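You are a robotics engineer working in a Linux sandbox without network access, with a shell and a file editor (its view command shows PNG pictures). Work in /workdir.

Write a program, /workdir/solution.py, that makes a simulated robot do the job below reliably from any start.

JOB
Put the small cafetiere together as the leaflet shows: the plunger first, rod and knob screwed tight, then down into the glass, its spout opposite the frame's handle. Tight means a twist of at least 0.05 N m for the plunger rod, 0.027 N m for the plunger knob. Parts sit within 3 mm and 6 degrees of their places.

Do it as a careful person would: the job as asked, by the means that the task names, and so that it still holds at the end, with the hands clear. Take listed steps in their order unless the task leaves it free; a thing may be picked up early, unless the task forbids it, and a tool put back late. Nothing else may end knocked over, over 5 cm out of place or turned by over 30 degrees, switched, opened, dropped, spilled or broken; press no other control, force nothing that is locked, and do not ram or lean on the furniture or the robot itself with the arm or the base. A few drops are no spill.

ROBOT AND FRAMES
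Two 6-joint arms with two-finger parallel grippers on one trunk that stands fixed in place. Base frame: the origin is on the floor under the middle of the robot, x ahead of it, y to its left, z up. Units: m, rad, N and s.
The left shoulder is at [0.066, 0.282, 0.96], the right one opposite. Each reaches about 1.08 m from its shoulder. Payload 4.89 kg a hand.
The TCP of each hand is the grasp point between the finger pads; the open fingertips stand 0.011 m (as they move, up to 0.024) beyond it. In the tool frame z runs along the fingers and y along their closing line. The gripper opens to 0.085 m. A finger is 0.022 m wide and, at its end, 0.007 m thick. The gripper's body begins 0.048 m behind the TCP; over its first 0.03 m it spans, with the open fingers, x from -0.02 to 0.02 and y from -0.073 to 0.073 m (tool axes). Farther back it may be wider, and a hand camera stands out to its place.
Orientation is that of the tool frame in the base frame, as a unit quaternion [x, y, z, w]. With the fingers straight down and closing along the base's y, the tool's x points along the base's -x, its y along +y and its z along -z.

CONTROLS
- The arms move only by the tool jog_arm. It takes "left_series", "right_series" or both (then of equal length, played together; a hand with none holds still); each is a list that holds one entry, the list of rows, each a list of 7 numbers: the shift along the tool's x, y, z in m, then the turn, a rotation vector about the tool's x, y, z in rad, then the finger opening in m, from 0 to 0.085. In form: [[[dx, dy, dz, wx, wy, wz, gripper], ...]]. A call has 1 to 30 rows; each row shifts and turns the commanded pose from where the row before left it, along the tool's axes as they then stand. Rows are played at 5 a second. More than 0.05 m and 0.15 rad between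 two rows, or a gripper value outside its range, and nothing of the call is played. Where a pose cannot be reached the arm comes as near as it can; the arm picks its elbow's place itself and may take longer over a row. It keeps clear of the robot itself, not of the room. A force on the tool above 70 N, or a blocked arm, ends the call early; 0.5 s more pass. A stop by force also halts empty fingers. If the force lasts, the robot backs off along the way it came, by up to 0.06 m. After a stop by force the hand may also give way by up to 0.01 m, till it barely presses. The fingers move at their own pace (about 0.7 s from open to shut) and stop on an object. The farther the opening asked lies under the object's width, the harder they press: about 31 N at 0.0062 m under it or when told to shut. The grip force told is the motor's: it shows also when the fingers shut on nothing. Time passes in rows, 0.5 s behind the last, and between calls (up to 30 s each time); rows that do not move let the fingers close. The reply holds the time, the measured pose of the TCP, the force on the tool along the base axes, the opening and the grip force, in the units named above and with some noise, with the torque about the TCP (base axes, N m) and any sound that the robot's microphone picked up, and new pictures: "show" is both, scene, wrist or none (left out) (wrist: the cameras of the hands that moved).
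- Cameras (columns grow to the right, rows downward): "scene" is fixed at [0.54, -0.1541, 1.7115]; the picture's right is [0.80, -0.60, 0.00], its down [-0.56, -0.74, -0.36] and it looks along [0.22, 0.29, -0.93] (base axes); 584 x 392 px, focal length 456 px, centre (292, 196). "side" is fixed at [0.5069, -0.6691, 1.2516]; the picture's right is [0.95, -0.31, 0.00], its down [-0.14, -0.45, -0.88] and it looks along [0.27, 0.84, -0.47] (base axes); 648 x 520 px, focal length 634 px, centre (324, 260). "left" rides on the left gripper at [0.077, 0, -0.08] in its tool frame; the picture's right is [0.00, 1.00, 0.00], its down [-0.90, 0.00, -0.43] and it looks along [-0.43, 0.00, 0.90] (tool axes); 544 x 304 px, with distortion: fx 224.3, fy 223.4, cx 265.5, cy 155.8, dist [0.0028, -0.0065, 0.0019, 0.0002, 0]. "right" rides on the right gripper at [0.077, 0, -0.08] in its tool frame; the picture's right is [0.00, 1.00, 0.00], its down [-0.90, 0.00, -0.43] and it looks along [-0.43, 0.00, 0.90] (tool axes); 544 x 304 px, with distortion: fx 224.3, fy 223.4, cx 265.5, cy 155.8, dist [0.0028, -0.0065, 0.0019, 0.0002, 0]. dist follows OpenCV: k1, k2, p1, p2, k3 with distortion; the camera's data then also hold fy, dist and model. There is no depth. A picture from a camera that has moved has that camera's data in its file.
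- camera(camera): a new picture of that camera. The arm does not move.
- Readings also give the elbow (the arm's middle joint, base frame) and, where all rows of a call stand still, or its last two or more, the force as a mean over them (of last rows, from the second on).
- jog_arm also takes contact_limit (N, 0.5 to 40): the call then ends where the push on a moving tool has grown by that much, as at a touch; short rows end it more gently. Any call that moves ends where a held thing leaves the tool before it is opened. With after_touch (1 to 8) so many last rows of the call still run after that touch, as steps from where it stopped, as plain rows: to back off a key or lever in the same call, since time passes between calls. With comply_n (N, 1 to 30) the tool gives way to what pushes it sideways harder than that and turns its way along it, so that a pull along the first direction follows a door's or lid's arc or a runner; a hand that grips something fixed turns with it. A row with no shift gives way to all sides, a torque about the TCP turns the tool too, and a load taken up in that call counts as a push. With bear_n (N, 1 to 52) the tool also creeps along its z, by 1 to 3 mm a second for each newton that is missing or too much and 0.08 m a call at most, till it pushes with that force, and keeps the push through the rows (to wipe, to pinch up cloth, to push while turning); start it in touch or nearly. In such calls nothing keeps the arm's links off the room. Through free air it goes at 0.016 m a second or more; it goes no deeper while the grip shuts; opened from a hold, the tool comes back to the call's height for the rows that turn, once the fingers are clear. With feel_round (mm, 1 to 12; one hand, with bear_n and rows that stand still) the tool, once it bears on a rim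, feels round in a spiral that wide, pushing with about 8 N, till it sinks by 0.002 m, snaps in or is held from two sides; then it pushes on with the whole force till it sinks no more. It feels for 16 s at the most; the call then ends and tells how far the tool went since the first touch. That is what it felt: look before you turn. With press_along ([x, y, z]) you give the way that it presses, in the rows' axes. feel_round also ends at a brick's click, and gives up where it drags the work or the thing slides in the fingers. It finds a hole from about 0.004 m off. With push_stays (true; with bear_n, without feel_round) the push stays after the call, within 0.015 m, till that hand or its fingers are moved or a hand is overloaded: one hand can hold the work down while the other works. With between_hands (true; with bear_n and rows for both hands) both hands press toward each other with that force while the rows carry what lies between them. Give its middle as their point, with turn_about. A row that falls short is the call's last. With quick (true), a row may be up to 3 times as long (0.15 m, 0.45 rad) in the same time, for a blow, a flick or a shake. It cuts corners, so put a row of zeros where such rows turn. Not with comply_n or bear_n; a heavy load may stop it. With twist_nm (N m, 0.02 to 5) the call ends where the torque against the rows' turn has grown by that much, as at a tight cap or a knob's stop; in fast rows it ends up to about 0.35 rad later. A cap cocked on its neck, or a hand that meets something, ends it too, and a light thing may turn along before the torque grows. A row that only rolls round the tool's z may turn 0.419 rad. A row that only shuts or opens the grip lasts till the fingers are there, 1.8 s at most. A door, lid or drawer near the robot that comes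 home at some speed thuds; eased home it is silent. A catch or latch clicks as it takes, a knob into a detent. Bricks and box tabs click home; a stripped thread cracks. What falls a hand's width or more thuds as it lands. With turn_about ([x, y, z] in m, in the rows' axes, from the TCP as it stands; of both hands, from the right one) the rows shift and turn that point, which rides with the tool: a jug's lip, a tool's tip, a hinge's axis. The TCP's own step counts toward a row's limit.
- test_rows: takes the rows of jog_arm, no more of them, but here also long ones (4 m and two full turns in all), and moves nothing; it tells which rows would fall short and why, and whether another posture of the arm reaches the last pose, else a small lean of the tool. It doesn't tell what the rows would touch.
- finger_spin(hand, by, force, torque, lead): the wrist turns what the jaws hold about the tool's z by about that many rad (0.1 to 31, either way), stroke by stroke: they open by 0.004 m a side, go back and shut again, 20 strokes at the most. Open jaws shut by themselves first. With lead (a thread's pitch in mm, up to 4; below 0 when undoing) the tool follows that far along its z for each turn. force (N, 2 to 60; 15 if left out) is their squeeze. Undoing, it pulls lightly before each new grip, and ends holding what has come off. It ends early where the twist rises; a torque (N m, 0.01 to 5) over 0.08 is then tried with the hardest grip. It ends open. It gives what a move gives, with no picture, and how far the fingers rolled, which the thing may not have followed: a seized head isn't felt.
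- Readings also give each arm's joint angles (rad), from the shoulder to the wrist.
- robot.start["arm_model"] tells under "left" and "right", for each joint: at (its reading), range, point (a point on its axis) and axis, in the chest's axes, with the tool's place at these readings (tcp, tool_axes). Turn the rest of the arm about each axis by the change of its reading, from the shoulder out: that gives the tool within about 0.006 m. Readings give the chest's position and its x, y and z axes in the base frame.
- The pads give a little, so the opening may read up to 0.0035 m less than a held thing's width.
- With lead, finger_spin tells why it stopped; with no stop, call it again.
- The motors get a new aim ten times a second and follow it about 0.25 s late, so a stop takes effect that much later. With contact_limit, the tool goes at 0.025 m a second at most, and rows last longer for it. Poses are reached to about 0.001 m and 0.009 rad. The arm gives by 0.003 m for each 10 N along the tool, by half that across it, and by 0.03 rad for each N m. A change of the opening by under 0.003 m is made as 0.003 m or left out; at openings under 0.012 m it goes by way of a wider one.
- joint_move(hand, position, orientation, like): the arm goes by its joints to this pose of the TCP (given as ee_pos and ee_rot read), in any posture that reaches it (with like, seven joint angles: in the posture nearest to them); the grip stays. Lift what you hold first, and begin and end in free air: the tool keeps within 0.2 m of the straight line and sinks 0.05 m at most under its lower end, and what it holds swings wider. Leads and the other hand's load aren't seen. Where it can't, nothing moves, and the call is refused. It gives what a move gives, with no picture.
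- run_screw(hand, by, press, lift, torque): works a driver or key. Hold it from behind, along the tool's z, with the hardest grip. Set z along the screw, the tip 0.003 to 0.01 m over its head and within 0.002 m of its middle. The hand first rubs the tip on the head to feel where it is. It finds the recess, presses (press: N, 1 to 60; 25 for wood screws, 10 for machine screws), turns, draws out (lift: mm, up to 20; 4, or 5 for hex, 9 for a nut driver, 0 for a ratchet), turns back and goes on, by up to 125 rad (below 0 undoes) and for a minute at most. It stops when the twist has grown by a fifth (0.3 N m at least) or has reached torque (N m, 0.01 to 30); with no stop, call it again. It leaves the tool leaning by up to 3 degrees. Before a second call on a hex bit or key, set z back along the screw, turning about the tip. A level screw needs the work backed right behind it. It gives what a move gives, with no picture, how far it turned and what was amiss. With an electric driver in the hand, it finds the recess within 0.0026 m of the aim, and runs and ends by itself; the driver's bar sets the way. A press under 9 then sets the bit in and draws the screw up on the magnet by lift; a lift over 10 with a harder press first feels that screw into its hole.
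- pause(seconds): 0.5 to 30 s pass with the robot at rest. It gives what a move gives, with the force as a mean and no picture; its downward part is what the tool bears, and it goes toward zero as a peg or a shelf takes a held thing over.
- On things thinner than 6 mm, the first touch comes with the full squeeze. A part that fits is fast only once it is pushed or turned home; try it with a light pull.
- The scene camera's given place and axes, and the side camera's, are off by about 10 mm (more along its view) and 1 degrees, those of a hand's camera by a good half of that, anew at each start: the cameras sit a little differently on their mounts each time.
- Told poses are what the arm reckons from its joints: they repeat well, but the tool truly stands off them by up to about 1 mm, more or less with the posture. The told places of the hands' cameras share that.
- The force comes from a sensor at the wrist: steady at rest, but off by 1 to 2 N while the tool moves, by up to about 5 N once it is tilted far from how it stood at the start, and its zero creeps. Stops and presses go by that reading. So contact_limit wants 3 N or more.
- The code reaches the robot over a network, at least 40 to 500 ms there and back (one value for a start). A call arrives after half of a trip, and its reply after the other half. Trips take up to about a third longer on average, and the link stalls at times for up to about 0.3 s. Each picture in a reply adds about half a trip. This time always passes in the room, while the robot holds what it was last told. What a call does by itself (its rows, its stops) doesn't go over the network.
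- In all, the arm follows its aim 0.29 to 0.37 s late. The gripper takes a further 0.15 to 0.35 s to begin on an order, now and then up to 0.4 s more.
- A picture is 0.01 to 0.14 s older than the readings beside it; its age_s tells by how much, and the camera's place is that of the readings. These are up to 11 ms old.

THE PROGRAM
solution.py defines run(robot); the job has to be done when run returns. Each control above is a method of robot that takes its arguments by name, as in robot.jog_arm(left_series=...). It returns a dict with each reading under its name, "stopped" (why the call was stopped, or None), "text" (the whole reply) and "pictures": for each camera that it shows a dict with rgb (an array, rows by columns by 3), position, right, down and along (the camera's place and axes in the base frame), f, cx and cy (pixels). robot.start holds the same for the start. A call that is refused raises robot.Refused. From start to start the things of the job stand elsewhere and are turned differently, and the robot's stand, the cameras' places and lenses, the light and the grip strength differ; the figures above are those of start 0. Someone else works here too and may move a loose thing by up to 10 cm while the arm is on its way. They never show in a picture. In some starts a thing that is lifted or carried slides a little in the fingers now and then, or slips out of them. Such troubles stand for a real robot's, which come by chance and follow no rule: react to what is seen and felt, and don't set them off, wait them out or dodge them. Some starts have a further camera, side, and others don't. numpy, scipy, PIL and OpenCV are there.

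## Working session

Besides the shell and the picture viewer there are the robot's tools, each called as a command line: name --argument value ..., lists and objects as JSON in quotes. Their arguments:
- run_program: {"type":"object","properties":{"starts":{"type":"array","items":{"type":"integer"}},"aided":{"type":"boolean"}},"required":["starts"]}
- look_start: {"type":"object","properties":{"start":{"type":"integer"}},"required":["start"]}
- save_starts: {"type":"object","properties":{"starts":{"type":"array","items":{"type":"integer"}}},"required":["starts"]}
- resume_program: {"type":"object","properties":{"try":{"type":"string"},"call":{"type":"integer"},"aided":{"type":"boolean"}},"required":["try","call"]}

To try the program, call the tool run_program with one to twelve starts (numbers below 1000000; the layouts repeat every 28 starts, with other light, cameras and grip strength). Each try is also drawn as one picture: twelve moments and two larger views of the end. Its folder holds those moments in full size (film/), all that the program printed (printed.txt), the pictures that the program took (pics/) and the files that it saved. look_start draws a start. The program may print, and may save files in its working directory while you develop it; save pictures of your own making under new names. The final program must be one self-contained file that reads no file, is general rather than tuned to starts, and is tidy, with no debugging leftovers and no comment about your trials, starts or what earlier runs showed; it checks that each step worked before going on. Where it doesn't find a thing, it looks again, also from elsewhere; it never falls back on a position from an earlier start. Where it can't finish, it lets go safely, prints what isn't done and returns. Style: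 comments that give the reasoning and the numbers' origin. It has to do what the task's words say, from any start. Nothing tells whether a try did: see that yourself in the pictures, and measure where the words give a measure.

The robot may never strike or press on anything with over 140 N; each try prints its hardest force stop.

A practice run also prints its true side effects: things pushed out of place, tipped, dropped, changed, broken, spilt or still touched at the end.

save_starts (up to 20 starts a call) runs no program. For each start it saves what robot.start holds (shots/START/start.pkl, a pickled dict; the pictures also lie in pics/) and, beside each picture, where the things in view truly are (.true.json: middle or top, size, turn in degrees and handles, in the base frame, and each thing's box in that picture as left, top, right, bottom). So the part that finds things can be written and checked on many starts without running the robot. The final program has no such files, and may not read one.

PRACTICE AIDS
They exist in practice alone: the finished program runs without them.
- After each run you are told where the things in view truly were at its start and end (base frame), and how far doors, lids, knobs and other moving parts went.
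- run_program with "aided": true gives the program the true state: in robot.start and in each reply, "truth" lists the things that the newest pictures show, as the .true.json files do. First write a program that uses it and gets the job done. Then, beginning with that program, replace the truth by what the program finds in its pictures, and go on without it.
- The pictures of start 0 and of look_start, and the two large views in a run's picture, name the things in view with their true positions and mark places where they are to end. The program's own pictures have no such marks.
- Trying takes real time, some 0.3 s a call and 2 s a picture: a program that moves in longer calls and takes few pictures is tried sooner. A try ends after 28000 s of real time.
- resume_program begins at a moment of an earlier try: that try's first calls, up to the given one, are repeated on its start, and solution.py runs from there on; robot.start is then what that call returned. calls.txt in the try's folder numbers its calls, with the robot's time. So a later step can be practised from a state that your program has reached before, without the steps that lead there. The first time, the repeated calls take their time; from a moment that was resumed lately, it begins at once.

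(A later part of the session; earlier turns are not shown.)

```bash
cd /workdir; cat src/f_job.py
```

```text
# ---------------------------------------------------------------- the job

# Survey stops: the left hand, the right hand, the opening. The pads hide another part of the picture at each.
SURVEY = [((0.70, 0.35), (0.70, -0.02), 0.085), ((0.70, 0.15), (0.70, -0.25), 0.06),
          ((0.85, 0.15), (0.85, -0.25), 0.02), ((0.85, 0.35), (0.81, -0.02), 0.04)]
NUDGES = [(0, 0), (-0.04, 0.025), (-0.08, -0.05)]      # shifts of those stops for a second and a third look
# Offsets (mm) to try when a part lands on its post instead of over it; the holes have about 1 mm of play.
PECKS = [(0, 0)] + [(r * np.cos(a), r * np.sin(a)) for r, n in ((1.1, 6), (2.2, 10)) for a in 2 * np.pi * np.arange(n) / n]
FOUND = 0.28                   # a part's outline gets a support of 0.35 and more, bare bench and clutter under 0.25
THREAD = 46.0                  # both threads are 5 mm long at a pitch of 0.8 mm: 39 rad, and up to a turn to catch
TIGHT = 0.06                   # N m: over both the rod's 0.05 and the knob's 0.027
SWING = 0.75                   # the turn for tightening: the twist builds up within 0.3 rad


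class Job:
    def __init__(self, robot):
        self.robot = robot
        self.arms = [Arm(robot, "left"), Arm(robot, "right")]
        self.bench = Bench()
        self.planner = Planner(self.arms, self.bench)
        self.fitted = []                   # the parts that are in their places; the cross plate stands for the plunger
        self.unsure = None                 # the part that is on its way there, but has not been seen there
        self.turned = {ROD: 0.0, KNOB: 0.0}
        self.tours = 0                     # how often the whole bench has been looked at in the present step

    @property
    def things(self):
        return self.bench.things

    @property
    def framed(self):
        return GLASS in self.fitted

    def shape(self, name):
        """A part's shape with all that has been put on it or into it."""
        if name == CROSS:
            return built([part for part in self.fitted if part in SEATS])
        return FILLED if name == GLASS and CROSS in self.fitted else SHAPES[name]

    def grip(self, name):
        """How to carry a part as it now is."""
        if name != CROSS:
            return GRIPS[name]
        if ROD in self.fitted:
            return BY_KNOB if KNOB in self.fitted else BY_SHAFT
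        return Grip(1000 * SEATS[[FINE, COARSE, SPIRAL, ROD][len(self.fitted)]] + 3, 5, 22, LEANS)      # by the stud

    # ------------------------------------------------------------ looking

    def tour(self, nudge):
        """Pictures of the whole bench from both hands, which go round it side by side."""
        views, self.tours = [[], []], self.tours + 1
        for *spots, gap in SURVEY:
            goals = [Pose([*np.add(spot, nudge), 1.0], DOWN) for spot in spots]
            lines = [arm.line(arm.told, goal) for arm, goal in zip(self.arms, goals)]
            count = max(5, *map(len, lines)) + 2
            for first in range(0, count, 30):
                series = {}
                for arm, line in zip(self.arms, lines):
                    arm.gap = gap
                    series[arm.name + "_series"] = [arm.rows((line + line[-1:] * count)[first:min(first + 30, count)])]
                reply = self.robot.jog_arm(**series, show="wrist")
            for arm, own in zip(self.arms, views):
                own.append(arm.view(reply))
                arm.told = arm.pose if reply["stopped"] else arm.told
        return views

    def find(self, survey):
        """All that stands on the bench by itself, and the names of the parts that were not found."""
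        # The plainest parts are looked for first, which leaves fewer places for the faint ones.
        names = [n for n in (FINE, COARSE, FRAME, KNOB, STRAINER, CROSS, SPIRAL, ROD, DOME)
                 if n not in self.fitted and not (n == FRAME and self.framed)] + [GLASS]
        found = {}
        for name in sorted(names, key=lambda n: (self.shape(n) is SHAPES[n]) + 2 * (n == self.unsure)):
            shape, last, area = self.shape(name), self.things.get(FRAME if self.framed else name), True
            if last:           # someone may move a part by 0.1; a single one is looked for farther off each time
                area = distance_from(last.foot) < 0.15 * (self.tours if shape is SHAPES[name] else 1)
            if thing := self.bench.find(name, shape, survey, found.values(), area, FRAME_FLOOR * self.framed, name == self.unsure):
                found[name] = thing
        return found, [name for name in names if name not in found]

    def survey(self):
        """Find every part that is still loose; look again from other places while one is missing."""
        for arm in self.arms if self.things else ():
            self.park(arm)
        for nudge in NUDGES:
            left, right = self.tour(nudge)
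            if self.bench.bare is None:
                calibrate(left), calibrate(right)
            survey = Survey(left + right)
            self.bench.chart(survey)
            found, missing = self.find(survey)
            if missing and self.unsure:        # then that part may be in its place after all
                self.fitted.append(self.unsure)
                rest, others = self.find(survey)
                if len(others) < len(missing) and self.sits(self.unsure, self.things | rest, survey.views):
                    found, missing, self.unsure = rest, others, None
                else:
                    self.fitted.pop()
            self.note('survey', missing, *[f'{n[:9]}{n[10:11]}{self.err(t)}{t.support:.2f}' for n, t in found.items()])  #DEV
            # One that is not in hand may lie hidden under a fallen one; it is looked for again in its turn.
            if not missing or nudge is NUDGES[-1] and self.unsure not in missing and all(name in self.things for name in missing):
                self.adopt({name: self.things[name] for name in missing} | found, survey.views)
                return
        raise Trouble("cannot find the " + ", the ".join(missing))

    def adopt(self, found, views):
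        """Go on with the parts as a survey found them. A glass that has not moved keeps its
        bearing: that was measured from nearer, or before the plunger hid half of the scale."""
        glass = found[GLASS]
        if self.framed or self.things and apart(glass.foot, self.things[GLASS].foot) < 0.01:
            glass.bearing = self.things[GLASS].bearing
        else:
            glass.bearing = mark(glass, [under_lid(glass, view) for view in views])[0]
        found[FRAME] = self.things[FRAME].moved(level(glass.foot, TABLE)) if self.framed else with_handle(found[FRAME], views)
        self.bench.things, self.unsure = found, None
        self.bench.mark_strange()
        self.bearings()  #DEV

    def measure(self, name, views, spread):
        """Fit a part anew in these views."""
        before, view = self.things[name], views[0]
        thing = locate(before, views, spread)
        shift = apart(thing.foot, before.foot)
        self.note('look', name, 'moved', ((thing.foot - before.foot) * 1e3).round(1), 'sup', round(thing.support, 2), 'share', round(views[0].outline(thing)[3], 2), 'err', self.err(thing))  #DEV
        # From a hand on its side a rim's distance cannot be told, only whether the part is still there.
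        flat = name in (GLASS, FRAME) and view.tool[2, 2] > -np.cos(0.775)
        if flat and view.outline(before)[3] < 0.3:
            return
        # A faint outline will do right where the part was.
        if thing.support < FOUND * (0.5 if flat else np.clip(shift / 0.012, 0.5, 1)) or flat and shift > 0.012:
            raise Trouble(f"the {name} is not where it was")
        if not flat:
            self.things[name] = thing

    def look(self, arm, name, spread):
        """Measure a part from where the hand is. Returns the view."""
        view = arm.view()
        if arm.hold:
            self.check_hold(arm)
        self.measure(name, [view], spread)
        return view

    def face(self, name, angle=0.0):
        """A view of the glass or the frame, this far round from its spout or handle, or as near as the arm reaches."""
        foot, side = self.things[name].foot, turn(UP * (self.things[name].bearing + angle))
        arm, other = sorted(self.arms, key=lambda a: apart(a.base, foot))
        self.park(other)
        for out in (0.04, 0.01, -0.03):
            spot = foot + out * side[:, 0]
            spot += max(apart(spot, arm.base) - 0.85, 0) * unit(level(arm.base - spot, 0))
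            roll = arm.posture(Pose(spot, side @ tool_axes(np.pi)))[2]
            pose = self.planner.aloft(arm.upright(spot, np.clip(roll, -ROLL, ROLL)))
            if self.planner.room(arm, pose, arm.gap) > 0.012 and self.planner.way(arm, arm.told, pose):
                arm.go(*self.planner.route(arm, pose))
                break
        return arm.view()

    def refine(self, name, bearing):
        """Take in a new bearing of spout or handle. Old and new are good to about 1 degree each, so
        where they agree the middle is best; a difference of over 4 degrees is a real turn."""
        change = wrap(bearing - self.things[name].bearing)
        self.things[name].bearing += change * (1 if abs(change) > 0.07 else 0.5)
        self.note('   refine', name, round(np.degrees(bearing) % 360, 1), round(np.degrees(change), 1))  #DEV

    def spout_miss(self):
        """How far the glass has yet to turn. Where the arm cannot get in front of the
        spout, its last bearing stands, with the turns that the glass has had since."""
        for angle in (0, 1, -1, 2, -2, 3):
            view = self.face(GLASS, angle)
            self.measure(GLASS, [view], 0.02)
            glass = self.things[GLASS]
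            if (bearing := spout_bearing(glass, view)) is not None:
                self.refine(GLASS, bearing)
            if bearing is not None or angle == 0 and not in_front(view, glass, glass.bearing):
                break
        if self.framed:
            self.things[FRAME].foot = level(glass.foot, TABLE)
            if (bearing := handle_bearing(self.things[FRAME], glass, self.face(FRAME))) is not None:
                self.refine(FRAME, bearing)
        self.bearings()  #DEV
        return wrap(self.things[FRAME].bearing + np.pi - glass.bearing)

    def look_round(self, view, name):
        """Someone may have moved one of the part's neighbours, perhaps into the hand's way."""
        for other in self.things.values():
            held = any(arm.hold and arm.hold.thing.name == other.name for arm in self.arms)
            if not held and 0.02 < apart(other.foot, self.things[name].foot) < 0.25 and view.outline(other)[3] > 0.7:
                support = locate(other, [view], 0.006).support
                self.note('      neighbour', other.name, round(view.outline(other)[3], 2), round(support, 2))  #DEV
                if support < 0.6 * FOUND:
                    raise Trouble(f"the {other.name} is not where it was")

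    def sits(self, name, things, views):
        """Does this part show in its place?"""
        if name == GLASS:
            return apart(things[GLASS].foot, self.things[FRAME].foot) < 0.01
        if name == CROSS:
            return locate(Thing(DOME, things[GLASS].foot + LID * UP), views, 0.003).support > FOUND
        part = locate(Thing(name, things[CROSS].foot + SEATS[name] * UP), views, 0.003)
        self.note('   sits', name, round(part.support, 2), round(likeness(part, views), 2))  #DEV
        return part.support * likeness(part, views) > 0.23     # 0.25 and more if it is there, up to 0.2 if not

    def check_hold(self, arm):
        """Is the part still in the fingers?"""
        if arm.opening < arm.hold.width - 0.002:
            raise Trouble(f"the {arm.hold.thing.name} slipped out of the fingers")
        self.inhand(arm)  #DEV

    # ------------------------------------------------------------ moving

    def park(self, arm):
        """Out of the other hand's way, and away from the bench."""
        if np.linalg.norm(arm.told.tcp - arm.rest.tcp) > 0.02:
            arm.go(*self.planner.route(arm, arm.rest))

    def visit(self, arm, name, pose_at):
        """Bring the hand close over a part, looking at it first from aloft, then from near.
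        pose_at gives the hand's working pose for the part as it was last seen."""
        self.park(next(other for other in self.arms if other is not arm))
        thing = self.things[name]
        arm.go(*self.planner.route(arm, self.planner.viewpoint(arm, self.planner.aloft(pose_at(thing), arm.hold), thing)))
        view = self.look(arm, name, 0.02)
        if not self.tours:
            self.look_round(view, name)
        thing = self.things[name]
        near = self.planner.viewpoint(arm, self.planner.above(pose_at(thing), thing.top + 0.015, arm.hold), thing)
        arm.go(Pose(level(near.tcp, max(near.tcp[2], arm.told.tcp[2])), near.tool), near)
        self.look(arm, name, 0.003)
        pose = pose_at(self.things[name])
        arm.settle(Pose(level(pose.tcp, arm.told.tcp[2]), pose.tool))
        return self.things[name]

    def grasp(self, arm, hold, heading, grip):
        """Look at the part, go down round it and shut the fingers. Returns the force sensor's zero there."""
        name, arm.gap = hold.thing.name, grip.wide
        self.planner.tried.append((name, arm, heading))
        thing = hold.thing = self.visit(arm, name, lambda t: hold.pose(t.foot, heading, t.axis))
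        pose = hold.pose(thing.foot, heading, thing.axis)
        if arm.lower(arm.told.tcp[2] - pose.tcp[2] - 0.002, speed=0.005, limit=7):
            raise Trouble(f"the fingers met something on their way down to the {name}")
        arm.told = arm.pose
        arm.go(pose)
        zero = arm.force[2]
        arm.go(grip.shut)
        hold.width, hold.origin, hold.wide = arm.opening, arm.told, grip.wide
        if abs(hold.width - grip.width) > 0.0035:
            arm.go(grip.wide)
            raise Trouble(f"the fingers shut to {hold.width:.4f} m at the {name}, which is {grip.width:.4f} m wide")
        return zero

    def lift(self, move, grip):
        """Pick a part up as planned."""
        arm, hold, here, _ = move
        self.note('take', hold.thing.name, arm.name, 'pitch', round(np.arcsin(-hold.axis[0]), 2), np.degrees(move[2:]).round())  #DEV
        self.grasp(arm, hold, here, grip)
        arm.hold = hold
        self.held(arm)  #DEV
        arm.go(arm.told.shifted(0.02 * UP), speed=0.01)
        foot = hold.thing.foot
        if np.isclose(foot[2], PEGS):          # the peg is a post with a thin pin on it
            self.bench.pegs += [(*foot[:2], 0.0125, PEGS), (*foot[:2], 0.004, PEGS + 0.015)]
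        elif np.isclose(foot[2], HOLE):
            self.bench.hole = foot

    def shift(self, name, spots):
        """Carry a part to the first of these spots on the bench that a hand can bring it to; tells whether."""
        thing, grip = self.things[name], self.grip(name)
< truncated lines 271-335 >
...in self.arms:
            if arm.hold and arm.opening > arm.hold.width - 0.002:
                self.put_down(arm, arm.hold.origin)
            elif arm.hold:                     # it has fallen, and is looked for under the hand
                self.things[arm.hold.thing.name] = arm.hold.thing.moved(level(arm.pose.tcp, TABLE))
            arm.hold = None
            if arm.gap < arm.opening - 0.002:
                arm.go(arm.ease(), min(arm.opening + 0.012, 0.085))

    def offer(self, arm, heading, onto, mouth=0.0):
        """Bring the held part close over another one; its hole begins mouth above its foot.
        Returns where its foot is when the two first meet."""
        def meeting(base):
            return level(base.foot, base.top - mouth)

        hold, point = arm.hold, meeting(self.visit(arm, onto, lambda t: arm.hold.pose(meeting(t), heading)))
        if arm.lower(arm.height(arm.told) - point[2] - 0.007, speed=0.003, limit=5):
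            self.check_hold(arm)
            slid = arm.height(arm.pose) - point[2]             # they met early, so it has slid in the fingers
            self.note('slid', round(slid * 1e3, 1))  #DEV
            if slid > hold.slack + 0.012:
                raise Trouble(f"the {hold.thing.name} met something on its way down")
            hold.foot, hold.slack = hold.foot - slid * hold.axis, max(hold.slack - slid, 0)
            hold.origin = hold.origin.shifted(slid * UP)
            arm.go(arm.told.shifted(0.009 * UP))
        return point

    def touch(self, arm, heading, aim, clear, depth):
        """Bring the held part clear over the aim, and feel it down until it touches or is depth
        under it. Returns how far under the aim it got, and whether it touched."""
        if (rise := aim[2] + clear - arm.height(arm.told)) > 0.003:
            arm.go(arm.told.shifted(rise * UP), speed=0.02)
        arm.settle(arm.hold.pose(aim + UP * clear, heading))
        touched = arm.lower(arm.height(arm.pose) - aim[2] + depth)
        if arm.opening < arm.hold.width - 0.002:
            self.check_hold(arm)
        self.note('peck', np.round(aim * 1e3, 1), 'sunk', round((aim[2] - arm.height(arm.pose)) * 1e3, 1), touched)  #DEV
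        return aim[2] - arm.height(arm.pose), touched

    def peck(self, arm, heading, meeting, depth, spacing=0.001, threaded=False):
        """Feel the held part down by depth past the meeting point, trying round it while it lands on top.
        If it has slid a little in the fingers, a spot that is clearly deeper than another counts as well.
        A threaded part must be stopped at that depth. Returns the meeting point at which it went on."""
        name, sunk = arm.hold.thing.name, {}
        for offset in [*PECKS, None]:
            if sunk and max(sunk.values()) > min(sunk.values()) + 0.6 * depth or offset is None:
                offset = max(sunk, key=sunk.get)
            aim = meeting + spacing * np.array([*offset, 0])
            clear = 0.007 - min([0, *sunk.values()])           # enough to get a threaded part off its post again
            sunk[offset], touched = self.touch(arm, heading, aim, clear, depth + 0.0045 * threaded)
            if threaded and not touched and sunk[offset] > depth + 0.003:
                raise Trouble(f"the {name} went down beside its thread")
            if sunk[offset] > min(depth - 0.0017, min(sunk.values()) + 0.6 * depth):
                return aim
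            # Perhaps it had slid, and is on after all. Then the thread has caught and the plunger comes
            # along, so it is stopped at the same height even 18 mm aside, where it would be in the air.
            aside = aim + 0.018 * unit(np.cross(arm.told.tool[:, 1], UP))
            if threaded and self.touch(arm, heading, aside, 0.007 - min(sunk[offset], 0), sunk[offset] + 0.003)[0] < sunk[offset] + 0.0015:
                self.touch(arm, heading, aim, 0.007 - min(sunk[offset], 0), sunk[offset] + 0.003)
                return aim
        raise Trouble(f"the {name} does not go on")

    def sink(self, arm, floor):
        """Lower the held part, which its post or shell guides, to this height. Returns how far it stays over it."""
        for limit in (5, 9):               # it may rub a little on its way
            if arm.height(arm.pose) > floor + 0.008:
                arm.lower(arm.height(arm.pose) - floor - 0.007, speed=0.005, limit=limit)
        arm.lower(arm.height(arm.pose) - floor + 0.002)
        self.note('sank to', round((arm.height(arm.pose) - floor) * 1e3, 1), 'err', self.err(arm.hold.part(arm.pose)))  #DEV
        return arm.height(arm.pose) - floor

    def draw_back(self, arm, name):
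        """Draw the open hand up and see that the part stands as it should. Returns the view."""
        thing = self.things[name]
        over = self.planner.above(arm.told, thing.top + 0.03)
        arm.go(over, self.planner.viewpoint(arm, over, thing), speed=0.03)
        return self.look(arm, name, 0.006)

    def leave_on(self, arm, onto):
        """Let the held part go, and see that it sits in its place."""
        name = arm.hold.thing.name
        self.things[name] = self.release(arm)
        self.things[onto].shape = FILLED if onto == GLASS else built([*self.fitted, name])
        view = self.draw_back(arm, onto)
        if not self.sits(name, self.things, [view]):
            raise Trouble(f"the {name} is not in its place")
        self.fitted.append(name)
        self.unsure = None
        del self.things[name]

    # ------------------------------------------------------------ the steps

    def place_cross(self):
        """The plunger is built on the cross plate, so that must lie where the hands can work, best
        where a hand will later get at the rod's socket."""
        def socket():
            stack = Thing(CROSS, self.things[CROSS].foot, shape=built([FINE, COARSE, SPIRAL, ROD]))
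            return self.planner.transfer(stack, SOCKET, stack, swing=SWING)

        spots = self.planner.free_spots(self.things[CROSS])
        if not self.shift(CROSS, itertools.chain((spot for spot in spots if self.helps(CROSS, spot, socket)), spots)):
            self.plan(CROSS, self.grip(CROSS), CROSS)          # makes room round it, for the next try
            raise Trouble("the cross plate cannot be laid out")

    def slide_on(self, name):
        """Put a disc on the stud, or a lid on the rod."""
        arm, _, heading = self.take(name, CROSS, SEATS[name] + 0.005)
        meeting = self.offer(arm, heading, CROSS, 0.010 if name == DOME else 0)      # the dome is hollow
        stack = self.things[CROSS]
        seat = stack.foot[2] + SEATS[name]
        if GRIPS[name] is DISC:
            # The fingertips stand 4 mm under a disc, so it is let go 5 mm over its seat.
            self.peck(arm, heading, meeting, meeting[2] - seat - 0.005)
        else:
            meeting = self.peck(arm, heading, meeting, 0.006)
            self.peck(arm, heading, meeting - 0.012 * UP, 0.008, spacing=0.0005)     # the shoulder under the thread
            # Where the rod would meet the palm, the lid is let go with 55 mm of it through the hub.
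            self.sink(arm, seat + 0.003 if arm.hold.axis[0] < -0.5 else stack.top - 0.053 - SHAPES[name].height)
        self.leave_on(arm, CROSS)

    def start_thread(self, name):
        """Set the rod on the stud or the knob on the rod, and give it a first turn so that it stands."""
        arm, _, heading = self.take(name, CROSS, SEATS[name] + 0.005, swing=1.0)
        meeting = self.offer(arm, heading, CROSS)
        zero = arm.force[2]
        self.peck(arm, heading, meeting, 0.0042, threaded=True)        # the thread begins 4.2 mm inside either part
        arm.press(6, zero)
        arm.swing(arm.hold.part(arm.told).foot, 1.0, 0.1)
        self.turned[name] = 1.0
        self.leave_on(arm, CROSS)

    def run_down(self, name):
        """Spin the rod or the knob down its thread, stroke by stroke. A light push keeps the plate from turning
        along; once the part has seated, the plate slips on the bench, so turns to spare do no harm.
        Returns the arm, which still grips, and the force sensor's zero."""
        grip = GRIPS[name]
        upright = Grip(1000 * (SEATS[name] + grip.low) + 5, 1000 * grip.width, 1000 * grip.wide, (0,))
        arm, hold, heading, _ = self.plan(CROSS, upright, CROSS, swing=2 * ROLL - 3 * HEADINGS[1])
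        zero = self.grasp(arm, hold, heading, upright)
        goal = max(THREAD, self.turned[name] + 9)
        while self.turned[name] < goal:
            pushed, stroke = arm.told.shifted(-0.004 * UP), ROLL - arm.posture(arm.told)[2]
            if stopped := arm.play(arm.rolls(pushed, -stroke)):
                raise Trouble(f"the hand was stopped ({stopped})")
            self.turned[name] += stroke
            self.note('stroke', round(self.turned[name], 1), 'z', arm.pose.tcp[2], 'F', round(arm.force[2] - zero, 1), self.robot.truth.get(name, {}).get('centre'), self.robot.truth.get(name, {}).get('yaw'), self.robot.truth.get(CROSS, {}).get('yaw'))  #DEV
            back = 2 * ROLL if self.turned[name] < goal else ROLL
            arm.play([arm.ease(), grip.width + 0.008, *arm.rolls(arm.ease(), back)[1:], 0.0])
            if abs(arm.opening - hold.width) > 0.003:
                raise Trouble(f"the {name} is no longer between the fingers")
        return arm, zero

    def screw(self, name):
        """Run the rod or the knob down, then turn slowly until the wrist feels the twist, and a little on. The push
        holds the plate by about 0.008 N m for each N; beyond that it slips, so no thread can be stripped."""
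        arm, zero = self.run_down(name)
        pivot, grip = arm.told.tcp, GRIPS[name]
        if name == ROD:
            arm.go(grip.wide)
            self.draw_back(arm, CROSS)
            grip = SOCKET
            arm, hold, heading, _ = self.plan(CROSS, grip, CROSS, swing=SWING)
            zero = self.grasp(arm, hold, heading, grip)
            pivot = hold.part(arm.told).foot
        force = 11.5 if self.turned[name] < THREAD + 8 else 13.5       # harder on a second try
        arm.press(force, zero)
        if not arm.swing(pivot, SWING - 0.3, 0.05, twist_nm=TIGHT):
            raise Trouble(f"the {name} turns without getting tight")
        arm.press(force, zero)                 # a stop takes the push off
        arm.swing(pivot, 0.3, 0.06)
        self.note('tight', name, force, self.robot.truth.get(name, {}).get('yaw'), self.robot.truth.get(ROD, {}).get('yaw'), self.robot.truth.get(CROSS, {}).get('yaw'))  #DEV
        arm.go(arm.ease(), grip.wide)
        self.draw_back(arm, CROSS)

    def plunge(self):
        """Carry the plunger by its knob and lower it to the glass's floor; the lids stay behind on the rim."""
        arm, _, heading = self.take(CROSS, GLASS, GLASS_FLOOR)
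        self.peck(arm, heading, self.offer(arm, heading, GLASS), 0.012, spacing=0.0015)
        if self.sink(arm, self.things[GLASS].foot[2] + GLASS_FLOOR) > arm.hold.slack:
            raise Trouble("the plunger sticks in the glass")
        self.leave_on(arm, GLASS)

    def frame_glass(self):
        """Set the glass into the frame. Where the arm cannot turn it far enough
        in one go, it takes a new grip there and turns it on."""
        if not self.framed:
            views = [self.face(FRAME, angle) for angle in (-2.1, 0, 2.1)]
            self.measure(FRAME, views, 0.02)
            self.things[FRAME] = with_handle(self.things[FRAME], views)
        for _ in range(6):
            miss = self.spout_miss()
            self.note('glass miss', round(np.degrees(miss), 1), self.framed)  #DEV
            if self.framed and abs(miss) < np.radians(2.5):    # 6 are allowed, and two bearings are in it
                return
            arm, here, there = self.take(GLASS, FRAME, FRAME_FLOOR)
            there += np.clip(wrap(here + miss - there), -HEADINGS[1], HEADINGS[1])
            if self.framed:
                arm.go(arm.hold.pose(arm.hold.part(arm.told).foot, there), pivot=arm.hold.foot)
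            else:
                self.peck(arm, there, self.offer(arm, there, FRAME), 0.012, spacing=0.0012)
            if not 0 < self.sink(arm, TABLE + FRAME_FLOOR / 2) < arm.hold.slack:
                raise Trouble("the glass does not come to stand on the frame's floor")
            glass = self.release(arm)
            self.things[GLASS] = Thing(GLASS, level(glass.foot, TABLE + FRAME_FLOOR), UP, glass.bearing + there - here, FILLED)
            self.fitted, self.unsure, self.planner.tried = self.fitted + [GLASS] * (not self.framed), None, []
        raise Trouble("the spout does not come opposite the handle")

    def steps(self):
        """Each step: its text, its action, and a test of whether it has been done after all."""
        def put(name, action):
            return f"put the {name} on", lambda: action(name), lambda: name in self.fitted

        def screw(name):
            return f"screw the {name} tight", lambda: self.screw(name), lambda: False

        return [("lay the cross plate out", self.place_cross, lambda: False),
                put(FINE, self.slide_on), put(COARSE, self.slide_on), put(SPIRAL, self.slide_on),
                put(ROD, self.start_thread), screw(ROD), put(STRAINER, self.slide_on), put(DOME, self.slide_on),
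                put(KNOB, self.start_thread), screw(KNOB),
                ("lower the plunger into the glass", self.plunge, lambda: CROSS in self.fitted),
                ("set the glass into the frame, spout opposite the handle", self.frame_glass, lambda: False)]

    def work(self):
        """Go through the steps. After any trouble put down, look at everything afresh and try
        that step again, up to five times. Returns the steps that are not done."""
        steps, failures = self.steps(), 0
        while steps and failures < 5:
            text, action, done = steps[0]
            try:
                if failures or not self.things:
                    self.let_go()
                    self.survey()
                elif self.extra(text): self.survey()  #DEV
                self.note('STEP', text)  #DEV
                if not done():
                    action()
                steps, failures, self.tours, self.planner.tried = steps[1:], 0, 0, []
            except (Trouble, self.robot.Refused) as trouble:
                print(f"Could not {text}: {trouble}.")
                self.note('TROUBLE', trouble)  #DEV
                failures += 1
        if not steps and self.extra('end'): self.survey()  #DEV
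        return [text for text, _, _ in steps]


def run(robot):
    job = Job(robot)
    left = job.work()
    try:
        job.let_go()
        for arm in job.arms if job.things else ():
            job.park(arm)
    except (Trouble, robot.Refused) as trouble:
        print(f"Could not draw the hands back: {trouble}.")
    print("Not done: " + "; ".join(left) + "." if left else "The cafetiere is together.")
```

```bash
cd /workdir; sed -n 266,340p src/f_job.py; echo ------; cat src/d_arm.py
```

```text
            self.bench.hole = foot

    def shift(self, name, spots):
        """Carry a part to the first of these spots on the bench that a hand can bring it to; tells whether."""
        thing, grip = self.things[name], self.grip(name)
        for spot in spots:
            if apart(spot, thing.foot) < 0.02 and thing.foot[2] < TABLE + 0.001:
                return True
            if move := self.planner.transfer(thing, grip, Thing(name, spot)):
                self.note('shift', name, spot)  #DEV
                arm, hold, here, there = move
                self.lift(move, grip)
                self.put_down(arm, hold.pose(spot, there))
                self.things[name] = thing.moved(spot, UP).twisted(np.r_[np.zeros(5), there - here])
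                self.draw_back(arm, name)
                return True
        return False

    def helps(self, name, spot, wish):
        """Would the wished move be possible if this part stood at that spot?"""
        thing = self.things[name]
        self.things[name] = thing.moved(spot, UP)
        move, self.things[name] = wish(), thing
        return move is not None

    def plan(self, name, grip, onto, height=0.0, swing=0.0):
        """Plan the move that brings a part to this height over the foot of another; onto itself, just a grip.
        Where it is hemmed in at either end, one of the parts there is first shifted to make room."""
        def wish():
            part, base = self.things[name], self.things[onto]
            target = Thing(name, base.foot + height * UP, bearing=base.bearing + np.pi if base.handled else None)
            return self.planner.transfer(part, grip, part if name == onto else target, onto, swing)

        def distance(other):
            return min(apart(self.things[other].foot, self.things[end].foot) for end in (name, onto)) + 0.1 * (other == FRAME)

        move = wish()
        for other in sorted(set(self.things) - {FINE, COARSE, SPIRAL, ROD}, key=distance):      # those belong on the rack
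            if not move and not self.framed and (other in (name, onto) or self.helps(other, 0 * UP, wish)):    # 0: off the bench
                spots = self.planner.free_spots(self.things[other])
                if self.shift(other, (spot for spot in spots if self.helps(other, spot, wish))):
                    move = wish()
        if not move:
            raise Trouble(f"no hand can get at the {name}")
        return move

    def take(self, name, onto, height, swing=0.0):
        """Pick a part up so that it can be brought onto another. Returns the arm and its headings here and there."""
        grip = self.grip(name)
        move = arm, _, here, there = self.plan(name, grip, onto, height, swing)
        self.unsure = name
        self.lift(move, grip)
        return arm, here, there

    def release(self, arm):
        """Open the fingers where they are; gives the part as it was left."""
        part, wide, arm.hold = arm.hold.part(arm.pose), arm.hold.wide, None
        arm.go(arm.ease(), wide)
        return part

    def put_down(self, arm, pose):
        """Set the held part down where it would stand at this pose, and let it go."""
        drop = arm.hold.slack + 0.008
        arm.go(*self.planner.route(arm, pose.shifted(drop * UP)))
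        arm.lower(drop + 0.001, speed=0.002)
        self.release(arm)

    def let_go(self):
        """Put down what a hand still holds, where it was picked up, and open fingers that grip."""
        for arm in self.arms:
            if arm.hold and arm.opening > arm.hold.width - 0.002:
                self.put_down(arm, arm.hold.origin)
            elif arm.hold:                     # it has fallen, and is looked for under the hand
                self.things[arm.hold.thing.name] = arm.hold.thing.moved(level(arm.pose.tcp, TABLE))
            arm.hold = None
------


# ---------------------------------------------------------------- the arms

DOWN = np.diag([-1.0, 1.0, -1.0])      # fingers straight down, the camera on the robot's side
ROLL = 2.9                             # the wrist rolls 3.05 either way; this much is used
STRETCH = 0.803                        # upper arm and forearm span 0.817; this keeps the elbow bent


class Pose:
    """Where a hand's TCP is and how its tool axes lie."""

    def __init__(self, tcp, tool):
        self.tcp, self.tool = np.array(tcp, float), tool

    def shifted(self, shift):
        return Pose(self.tcp + shift, self.tool)

    def swung(self, pivot, angle):
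        """Turned about the vertical through the pivot; clockwise from above is negative."""
        swing = turn(UP * angle)
        return Pose(pivot + swing @ (self.tcp - pivot), swing @ self.tool)

    def world(self, points):
        return self.tcp + points @ self.tool.T


def tool_axes(heading, pitch=0.0, bank=0.0):
    """Fingers down, then pitched forward, away from the camera's side, then turned to the heading."""
    return turn(UP * heading) @ turn([bank, -pitch, 0]) @ DOWN


@functools.lru_cache(maxsize=None)
def gripper_points(opening):
    """Points on the hand's surface, close enough together that the rod cannot slip between them."""
    points = []
    for block in gripper_blocks(opening):
        for axis in range(3):
            spacing = 0.008 if block[..., 2].min() > -0.02 else 0.013
            count = 2 + int(np.linalg.norm(np.diff(block[tuple(slice(None, None, n - 1) for n in block.shape[:3])],
                                                   axis=axis), axis=-1).max() / spacing)
            block = np.linspace(*np.moveaxis(block, axis, 0), count, axis=axis)
        outer = np.ones(block.shape[:3], bool)
        outer[1:-1, 1:-1, 1:-1] = False
        points.append(block[outer])
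    return np.vstack(points)


class Hold:
    """How a part sits in a hand: its foot and its axis in the tool frame, and how far it could slide down
    there. Once it is gripped, also the opening on it, the opening that frees it, and the hand's pose then."""

    def __init__(self, thing, foot, axis, slack):
        self.thing, self.foot, self.axis, self.slack = thing, foot, unit(axis), slack
        self.width = self.wide = self.origin = None

    def pose(self, foot, heading, axis=UP):
        """The hand's pose that has the part at this place."""
        tool = tipped(axis) @ turn(UP * heading) @ tipped(DOWN @ self.axis).T @ DOWN
        return Pose(foot - tool @ self.foot, tool)

    def part(self, pose):
        return self.thing.moved(pose.world(self.foot), pose.tool @ self.axis)

    def skin(self):
        """The part's surface in the tool frame, both as it was gripped and slid down."""
        points = self.foot + self.thing.shape.skin() @ (DOWN @ tipped(DOWN @ self.axis)).T
        return np.vstack([points, points - self.slack * self.axis])


class Arm:
    """One arm: its reach, the pose it was last told, and its readings."""

    def __init__(self, robot, name):
        self.robot, self.name, self.side = robot, name, 1 if name == "left" else -1
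        self.base = np.add(robot.start["chest position"], robot.start["arm_model"][name]["point"][0])
        self.rest = Pose([0.43, 0.33 if self.side > 0 else -0.46, 1.08], DOWN)     # off the bench; a wall stands on the left
        self.read(robot.start)
        self.told, self.gap, self.hold = self.pose, min(self.opening, 0.085), None
        picture = robot.start["pictures"][name]
        self.eye = (picture["position"] - self.pose.tcp) @ self.pose.tool
        self.eye_axes = self.pose.tool.T @ np.array([picture[k] for k in ("right", "down", "along")]).T
        self.mount = np.zeros(6)

    def read(self, reply):
        key = self.name + "_"
        self.pose = Pose(reply[key + "ee_pos"], Rotation.from_quat(reply[key + "ee_rot"]).as_matrix())
        self.force, self.opening = np.array(reply[key + "contact_force"]), reply[key + "opening"]

    def view(self, reply=None):
        """A picture of this hand's camera; a still row brings the readings that go with it."""
        reply = reply or self.robot.jog_arm(**{self.name + "_series": [self.rows([self.gap])]}, show="wrist")
        self.read(reply)
        self.picture = reply["pictures"][self.name]
        return self.preview()

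    def preview(self):
        """The last picture as if taken now: it tells what a picture would hide."""
        view = View(self.picture, self)
        if self.hold:
            view.hide(self.pose.world(self.hold.skin()))
        return view

    def posture(self, pose):
        """Inverse kinematics with the link lengths of arm_model. Gives whether the pose is within
        reach, the arm's bearing, the wrist's roll and the middles of wrist and forearm."""
        wrist = pose.tcp - 0.242 * pose.tool[:, 2]
        span = max(apart(wrist, self.base), 0.2)
        bearing = np.arctan2(*(wrist - self.base)[1::-1]) + self.side * np.arcsin(0.1333 / span)
        across = np.array([-np.sin(bearing), np.cos(bearing), 0])
        hinge = np.cross(pose.tool[:, 2], across)
        bend, hinge = np.linalg.norm(hinge), unit(hinge)      # bend 0: the wrist is singular
        roll = np.arctan2(np.cross(-hinge, pose.tool[:, 0]) @ pose.tool[:, 2], -hinge @ pose.tool[:, 0])
        inner = wrist - 0.1 * hinge
        end = inner + self.side * 0.1333 * across
        reached = 0.3 < np.linalg.norm(end - self.base) < STRETCH and abs(roll) < ROLL + 0.03 and bend > 0.55
        links = [wrist + 0.08 * pose.tool[:, 2], wrist, inner, (inner + end) / 2, end, end + 0.1 * unit(self.base - end)]
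        return reached, bearing, roll, np.array(links)

    def reaches(self, *poses):
        return all(self.posture(pose)[0] for pose in poses)

    def upright(self, tcp, roll):
        """The pose with the fingers straight down and the wrist at this roll."""
        return Pose(tcp, tool_axes(self.posture(Pose(tcp, DOWN))[1] - roll))

    def height(self, pose):
        """The height of the held part's foot at this pose."""
        return self.hold.part(pose).foot[2]

    def line(self, start, end, speed=0.045, pivot=np.zeros(3)):
        """The poses of the rows from start to end. Heading and lean change evenly, so a held part stays
        upright, and the heading goes the way round that the wrist's roll allows. The pivot, a point
        of the tool frame, moves straight."""
        ends = []
        for pose in (start, end):
            lean = tipped(-pose.tool[:, 2])
            heading = rotvec(lean.T @ pose.tool @ DOWN)[2]
            bank, pitch, _ = turn(-UP * heading) @ rotvec(lean) * (1, -1, 1)
            _, bearing, roll, _ = self.posture(pose)
            ends.append(np.array([*pose.world(pivot), bearing - roll + wrap(heading - bearing + roll), pitch, bank]))
        change = ends[1] - ends[0]
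        angle = np.hypot(change[3] * (1 + 0.1 * np.abs(ends[0][4:]).sum()), np.abs(change[4:]).sum())
        count = 1 + int(max(np.linalg.norm(change[:3]) / speed, angle / 0.135))   # rows end at 0.05 m, 0.15 rad
        poses = [Pose(p[:3], tool_axes(*p[3:])) for p in np.linspace(*ends, count + 1)[1:]]
        return [pose.shifted(-pose.tool @ pivot) for pose in poses]

    @staticmethod
    def rolls(start, angle):
        """This pose of an upright hand, and the rows that roll it from there; such a row may turn 0.419."""
        return [start.swung(start.tcp, a) for a in np.linspace(0, angle, 2 + int(abs(angle) / 0.41))]

    def rows(self, steps):
        """Rows for a list of poses and finger openings. Each row starts where the rounded
        rows before it really lead, so the rounding never adds up."""
        rows = []
        for step in steps:
            shift = spin = np.zeros(3)
            if isinstance(step, Pose):
                shift = np.round((step.tcp - self.told.tcp) @ self.told.tool, 4)
                spin = np.round(rotvec(self.told.tool.T @ step.tool), 3)
                if abs(spin[2]) > 0.15:                    # a long row may only roll
                    shift, spin = np.zeros(3), spin * UP
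                self.told = Pose(self.told.world(shift), self.told.tool @ turn(spin))
            else:
                self.gap = step
            rows.append([float(v) for v in (*shift, *spin, self.gap)])
        return rows

    def play(self, steps, **options):
        """Go through the steps. Returns why the robot stopped early, or None."""
        for first in range(0, len(steps), 30):
            reply = self.robot.jog_arm(**{self.name + "_series": [self.rows(steps[first:first + 30])]}, **options)
            self.read(reply)
            if reply["stopped"]:
                self.told = self.pose          # after a stop the robot holds the pose it got to
                return reply["stopped"]
        return None

    def go(self, *goals, **way):
        """Move through free air and come to rest; a goal is a pose or a finger opening.
        A still row at each goal keeps the lagging arm from cutting the corner."""
        steps, last = [], self.told
        for goal in goals:
            steps += self.line(last, goal, **way) + [goal] if isinstance(goal, Pose) else [goal]
            last = goal if isinstance(goal, Pose) else last
        stopped = self.play(steps)
        # The robot's own aim is never told, so rows are reckoned on from where the hand has come to rest.
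        self.told = self.pose
        if not stopped and np.linalg.norm(self.pose.tcp - last.tcp) > 0.012:       # gently make up for a short move
            stopped = self.play(self.line(self.told, last) + [last], contact_limit=8)
            self.told = self.pose
        if stopped or np.linalg.norm(self.pose.tcp - last.tcp) > 0.012:
            raise Trouble(f"the {self.name} hand did not get where it was sent ({stopped})")

    def settle(self, goal):
        """Go there, and take out the error that the readings then show, also at the far end of a held part."""
        self.go(goal, speed=0.02)
        tip = self.hold.foot if self.hold else np.zeros(3)
        if np.linalg.norm(goal.world(tip) - self.pose.world(tip)) > 0.0003:
            self.go(goal)

    def lower(self, depth, speed=0.0015, limit=3.5):
        """Go down by this much, or until something is touched; tells whether. The stop takes 0.3 s,
        and the arm gives 1 mm for about 2 N, so each mm of a row adds about 3 N to the limit."""
        return self.play(self.line(self.told, self.told.shifted(-UP * depth), speed), contact_limit=limit) is not None

    def press(self, force, zero):
        """Bear down with this force; zero is the sensor's reading in free air. Arm and pads
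        give 1 mm for 2 to 4 N, so steps of 1 mm for each 3.5 N missing do not overshoot."""
        for _ in range(5):
            missing = force - (self.force[2] - zero)
            if missing < 0.8:
                break
            self.play([self.told.shifted(-UP * min(missing / 3500, 0.003)), self.gap, self.gap])

    def ease(self):
        """The pose that takes the push off again."""
        return Pose(level(self.told.tcp, self.pose.tcp[2]), self.told.tool)

    def swing(self, pivot, angle, step, **options):
        """Turn clockwise about the vertical through the pivot; tells whether the twist stopped it."""
        count = int(np.ceil(angle / step))
        spin = np.round(-angle / count * UP @ self.told.tool, 3)
        reply = self.robot.jog_arm(**{self.name + "_series": [[[0.0, 0.0, 0.0, *map(float, spin), self.gap]] * count]},
                                   turn_about=[float(v) for v in (pivot - self.told.tcp) @ self.told.tool], **options)
        self.read(reply)
        swing = turn(self.told.tool @ spin * count)
        self.told = self.pose if reply["stopped"] else Pose(pivot + swing @ (self.told.tcp - pivot), swing @ self.told.tool)
        return bool(reply["stopped"])
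```

```bash
cd /workdir; cat tools/lg.sh; W=220 tools/lg.sh 023 160 315 360 | tail -75
```

```text
#!/bin/bash
# lg.sh run start from to [pattern to drop]
awk -v a=$3 -v b=$4 '{n=substr($1,2)+0} n>=a&&n<=b' /workdir/runs/$1_start$2/log.txt | grep -v "${5:-zzzz}" | sed -e "s/jog_arm//; s/ w[0-9]*\]/]/; s/ \+/ /g; s/'turn_about': \[[^]]*\]/TA/; s/stopped in row/STOP/; s/: the force on the tool changed.*//; s/'contact_limit'/CL/; s/{'show': 'wrist'}/PIC/; s/ q7 [-0-9.]*//; s/{} //; s/cafetiere //g; s/plunger //g" | cut -c1-${W:-150}
[315 t700] {CL: 5} l n10 p[0.7111, 0.3132, 1.0618] F[-0.1, -0.5, -0.9] Tz0.01 op0.0247 
[316 t701] l n2 p[0.711, 0.3133, 1.0625] F[-0.5, -0.5, -1.1] Tz-0.02 op0.0247 
[317 t702] l n2 p[0.711, 0.3133, 1.0622] F[-0.1, -0.7, -1.4] Tz-0.02 op0.0247 
[318 t706] {CL: 3.5} l n13 p[0.7112, 0.313, 1.0424] F[-0.1, -0.6, -1.5] Tz-0.01 op0.0247 
[318 t706] peck [711.1 313.2 870. ] sunk 12.6 False
[319 t711] {CL: 5} l n22 p[0.7107, 0.3128, 0.9367] F[-0.9, -0.6, -0.6] Tz-0.01 op0.0244 
[320 t713] {CL: 3.5} l n7 p[0.7106, 0.3129, 0.9291] F[0.0, -0.5, 0.9] Tz0.0 op0.0244 STOP 7 (left hand)
[320 t713] sank to 0.1 err [-0.6 0.5 0.1]
[321 t715] l n3 p[0.7106, 0.313, 0.9291] F[-0.3, -0.6, 0.0] Tz-0.01 op0.0424 
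[322 t717] l n5 p[0.7104, 0.313, 0.9791] F[-0.4, -0.6, -0.2] Tz-0.02 op0.0424 
[323 t718] PIC l n1 p[0.7104, 0.313, 0.9791] F[-0.3, -0.6, -0.3] Tz-0.02 op0.0424 
[323 t718] look glass moved [-0.2 -0.8 0. ] sup 0.45 share 1.0 err [-1.1 -0.6 0. ]
[323 t718] STEP set the glass into the frame, spout opposite the handle
[324 t723] l n20 p[0.8602, 0.1337, 0.9638] F[-1.0, -0.7, 0.1] Tz-0.03 op0.0424 
[325 t724] PIC l n1 p[0.8602, 0.1339, 0.9638] F[-0.8, -0.3, -0.1] Tz-0.02 op0.0424 
[326 t729] l n17 p[0.8565, 0.1224, 0.9644] F[-0.5, -0.6, -0.3] Tz-0.02 op0.0424 
[327 t730] PIC l n1 p[0.8565, 0.1224, 0.9646] F[-0.5, -0.5, -0.3] Tz-0.02 op0.0424 
[328 t734] l n17 p[0.8382, 0.0776, 0.9641] F[-0.4, -0.3, -0.5] Tz-0.03 op0.0424 
[329 t735] PIC l n1 p[0.8382, 0.0777, 0.9642] F[-0.4, -0.5, -0.2] Tz-0.03 op0.0424 
[329 t735] look frame moved [1.7 0.5 0. ] sup 0.4 share 1.0 err [0.7 0.1 0. ]
[330 t738] l n9 p[0.6726, 0.2967, 0.9653] F[-0.4, -0.6, -0.3] Tz-0.02 op0.0424 
[331 t739] PIC l n1 p[0.6728, 0.2963, 0.9652] F[-0.5, -0.8, 0.0] Tz-0.02 op0.0424 
[331 t739] look glass moved [ 0.7 -0.5 0. ] sup 0.4 share 0.89 err [-0.4 -1.1 0. ]
[331 t739] refine glass 203.3 0.1
[331 t739] bearings glass 203.3 true 204.0 [-0.4 -1.1 0. ] frame 141.4 true 141.0 [0.6 0.2 0. ]
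[331 t739] glass miss 118.2 False
[331 t739] take glass left pitch 0.95 [330. 30.]
[332 t743] l n11 p[0.7089, 0.3133, 0.9718] F[1.5, -0.7, 0.5] Tz-0.03 op0.0853 
[333 t744] PIC l n1 p[0.7089, 0.3133, 0.9718] F[1.4, -0.8, 0.7] Tz-0.01 op0.0853 
[333 t744] look glass moved [0.5 0.4 0. ] sup 0.4 share 0.71 err [ 0.1 -0.7 0. ]
[334 t746] l n4 p[0.7087, 0.314, 0.9726] F[1.4, -0.6, 0.8] Tz-0.02 op0.0853 
[335 t747] PIC l n1 p[0.7086, 0.314, 0.9726] F[1.4, -0.8, 0.6] Tz0.0 op0.0853 
[335 t747] look glass moved [0.1 0.1 0. ] sup 0.38 share 0.7 err [-0.3 -0.9 0. ]
[336 t748] l n2 p[0.709, 0.3132, 0.9726] F[1.4, -0.7, 0.8] Tz0.0 op0.0853 
[337 t750] l n2 p[0.7079, 0.3137, 0.9728] F[1.5, -0.6, 0.4] Tz-0.02 op0.0853 
[338 t756] {CL: 7} l n26 p[0.7084, 0.3142, 0.8475] F[1.6, -0.7, 1.0] Tz-0.02 op0.0853 
[339 t757] l n2 p[0.7085, 0.313, 0.8453] F[1.4, -0.6, 1.5] Tz-0.01 op0.0853 
[340 t759] l n1 p[0.7086, 0.3131, 0.8453] F[1.3, -0.4, 1.0] Tz-0.02 op0.0671 
[341 t760] PIC l n1 p[0.7086, 0.3131, 0.8453] F[1.2, -0.6, 0.9] Tz0.01 op0.0671 
[341 t760] held err [ 0. 0. -0.1]
[341 t760] inhand glass 0.59 [0.4 0. 3.6] -0.002 err [ 0. 0. -0.1] tilt 0 op 0.0671
[342 t762] l n4 p[0.7086, 0.3129, 0.8651] F[1.8, -0.2, 1.0] Tz-0.1 op0.0684 
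[343 t765] l n16 p[0.7128, 0.2673, 0.9804] F[1.7, -0.3, -0.7] Tz-0.02 op0.0601 STOP 6 (left hand): the held thing left the tool; the commanded pose is now the measured one 
[343 t765] TROUBLE the left hand did not get where it was sent (STOP 6 (left hand): the held thing left the tool; the commanded pose is now the measured one)
[344 t767] l n9 p[0.4296, 0.3302, 1.0796] F[-0.5, -0.5, -0.3] Tz-0.03 op0.0601 
[345 t771] PIC l n14 p[0.7, 0.3505, 0.9976] F[-0.7, -0.6, -0.3] Tz-0.03 op0.0848 r n14 p[0.7001, -0.0197, 0.999] F[-0.3, 0.1, 0.2] Tz-0.01 op0.0853 q7 0.382 
[346 t774] PIC l n8 p[0.6994, 0.1499, 0.9974] F[-0.8, -0.3, 0.0] Tz-0.02 op0.0601 r n8 p[0.6996, -0.2502, 0.9995] F[0.3, 0.3, -0.1] Tz0.01 op0.0603 q7 0.056 
[347 t776] PIC l n7 p[0.8489, 0.1494, 0.9971] F[-0.8, -0.2, -0.2] Tz-0.02 op0.02 r n7 p[0.8499, -0.2499, 0.9993] F[0.2, 0.0, -0.1] Tz-0.01 op0.0203 q7 0.047 
[348 t779] PIC l n8 p[0.8497, 0.3499, 0.9968] F[-0.5, -1.2, -0.7] Tz-0.02 op0.04 r n8 p[0.8104, -0.0195, 0.9992] F[-0.3, -0.2, 0.0] Tz-0.01 op0.0403 q7 0.332 
[348 t779] survey ['glass'] cafetieref[-1.5 -0.5 0. ]0.26
[349 t790] PIC l n7 p[0.6601, 0.3746, 0.9986] F[-0.1, 0.0, 0.0] Tz-0.05 op0.0853 r n7 p[0.66, 0.0049, 0.9998] F[0.4, 0.5, 0.0] Tz0.0 op0.0853 q7 0.433 
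[350 t792] PIC l n8 p[0.6591, 0.1752, 0.9982] F[-0.5, -0.5, 0.0] Tz-0.03 op0.0603 r n8 p[0.6599, -0.2255, 0.9995] F[0.0, 0.7, -0.2] Tz0.0 op0.0603 q7 0.101 
[351 t795] PIC l n7 p[0.8095, 0.1747, 0.9972] F[-0.5, -0.7, 0.1] Tz-0.03 op0.0203 r n7 p[0.8101, -0.2249, 0.9994] F[0.0, 0.1, -0.1] Tz0.0 op0.0203 q7 0.082 
[352 t797] PIC l n8 p[0.8098, 0.3742, 0.9975] F[-0.4, -0.5, 0.0] Tz-0.02 op0.0403 r n8 p[0.7697, 0.0052, 0.9992] F[0.0, 0.2, 0.2] Tz0.0 op0.0403 q7 0.379 
[352 t797] survey ['glass'] cafetieref[-1.7 -0.4 0. ]0.28
[353 t808] PIC l n7 p[0.6195, 0.3001, 0.9988] F[-0.8, -0.4, -0.1] Tz-0.04 op0.0853 r n7 p[0.6197, -0.0706, 0.9992] F[0.1, 0.4, -0.1] Tz0.01 op0.0853 q7 0.354 
[354 t811] PIC l n8 p[0.6191, 0.1005, 0.9984] F[-0.5, 0.1, -0.4] Tz-0.02 op0.0603 r n8 p[0.62, -0.3006, 0.9995] F[-0.2, 0.0, -0.2] Tz-0.01 op0.0603 q7 -0.026 
[355 t813] PIC l n7 p[0.7689, 0.0998, 0.9967] F[-0.6, -0.5, 0.0] Tz-0.04 op0.0203 r n7 p[0.7701, -0.3004, 0.9996] F[0.1, -0.1, 0.0] Tz-0.02 op0.0203 q7 -0.019 
[356 t816] PIC l n8 p[0.7698, 0.3, 0.9973] F[-0.3, -0.9, -0.1] Tz-0.03 op0.0403 r n8 p[0.73, -0.0697, 0.9996] F[0.6, -0.3, -0.1] Tz0.01 op0.0403 q7 0.304 
[356 t816] survey ['glass'] cafetieref[-3.8 -1.5 0. ]0.24
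[356 t816] TROUBLE cannot find the glass
[357 t826] l n9 p[0.4305, 0.3307, 1.0794] F[-0.6, -0.7, -0.2] Tz-0.02 op0.0403 
[358 t830] r n13 p[0.4295, -0.4598, 1.0798] F[0.4, 0.3, -0.2] Tz-0.01 op0.0403 
[359 t833] PIC l n14 p[0.6998, 0.3494, 0.9996] F[-0.5, -0.5, -0.4] Tz-0.03 op0.0853 r n14 p[0.7006, -0.0201, 0.9993] F[-0.1, 0.0, -0.2] Tz-0.01 op0.0853 q7 0.382 
[360 t836] PIC l n8 p[0.6991, 0.1486, 0.9998] F[-0.4, -0.6, -0.4] Tz-0.02 op0.0601 r n8 p[0.7005, -0.2506, 1.0003] F[0.2, 0.5, -0.1] Tz-0.01 op0.0603 q7 0.058 
```

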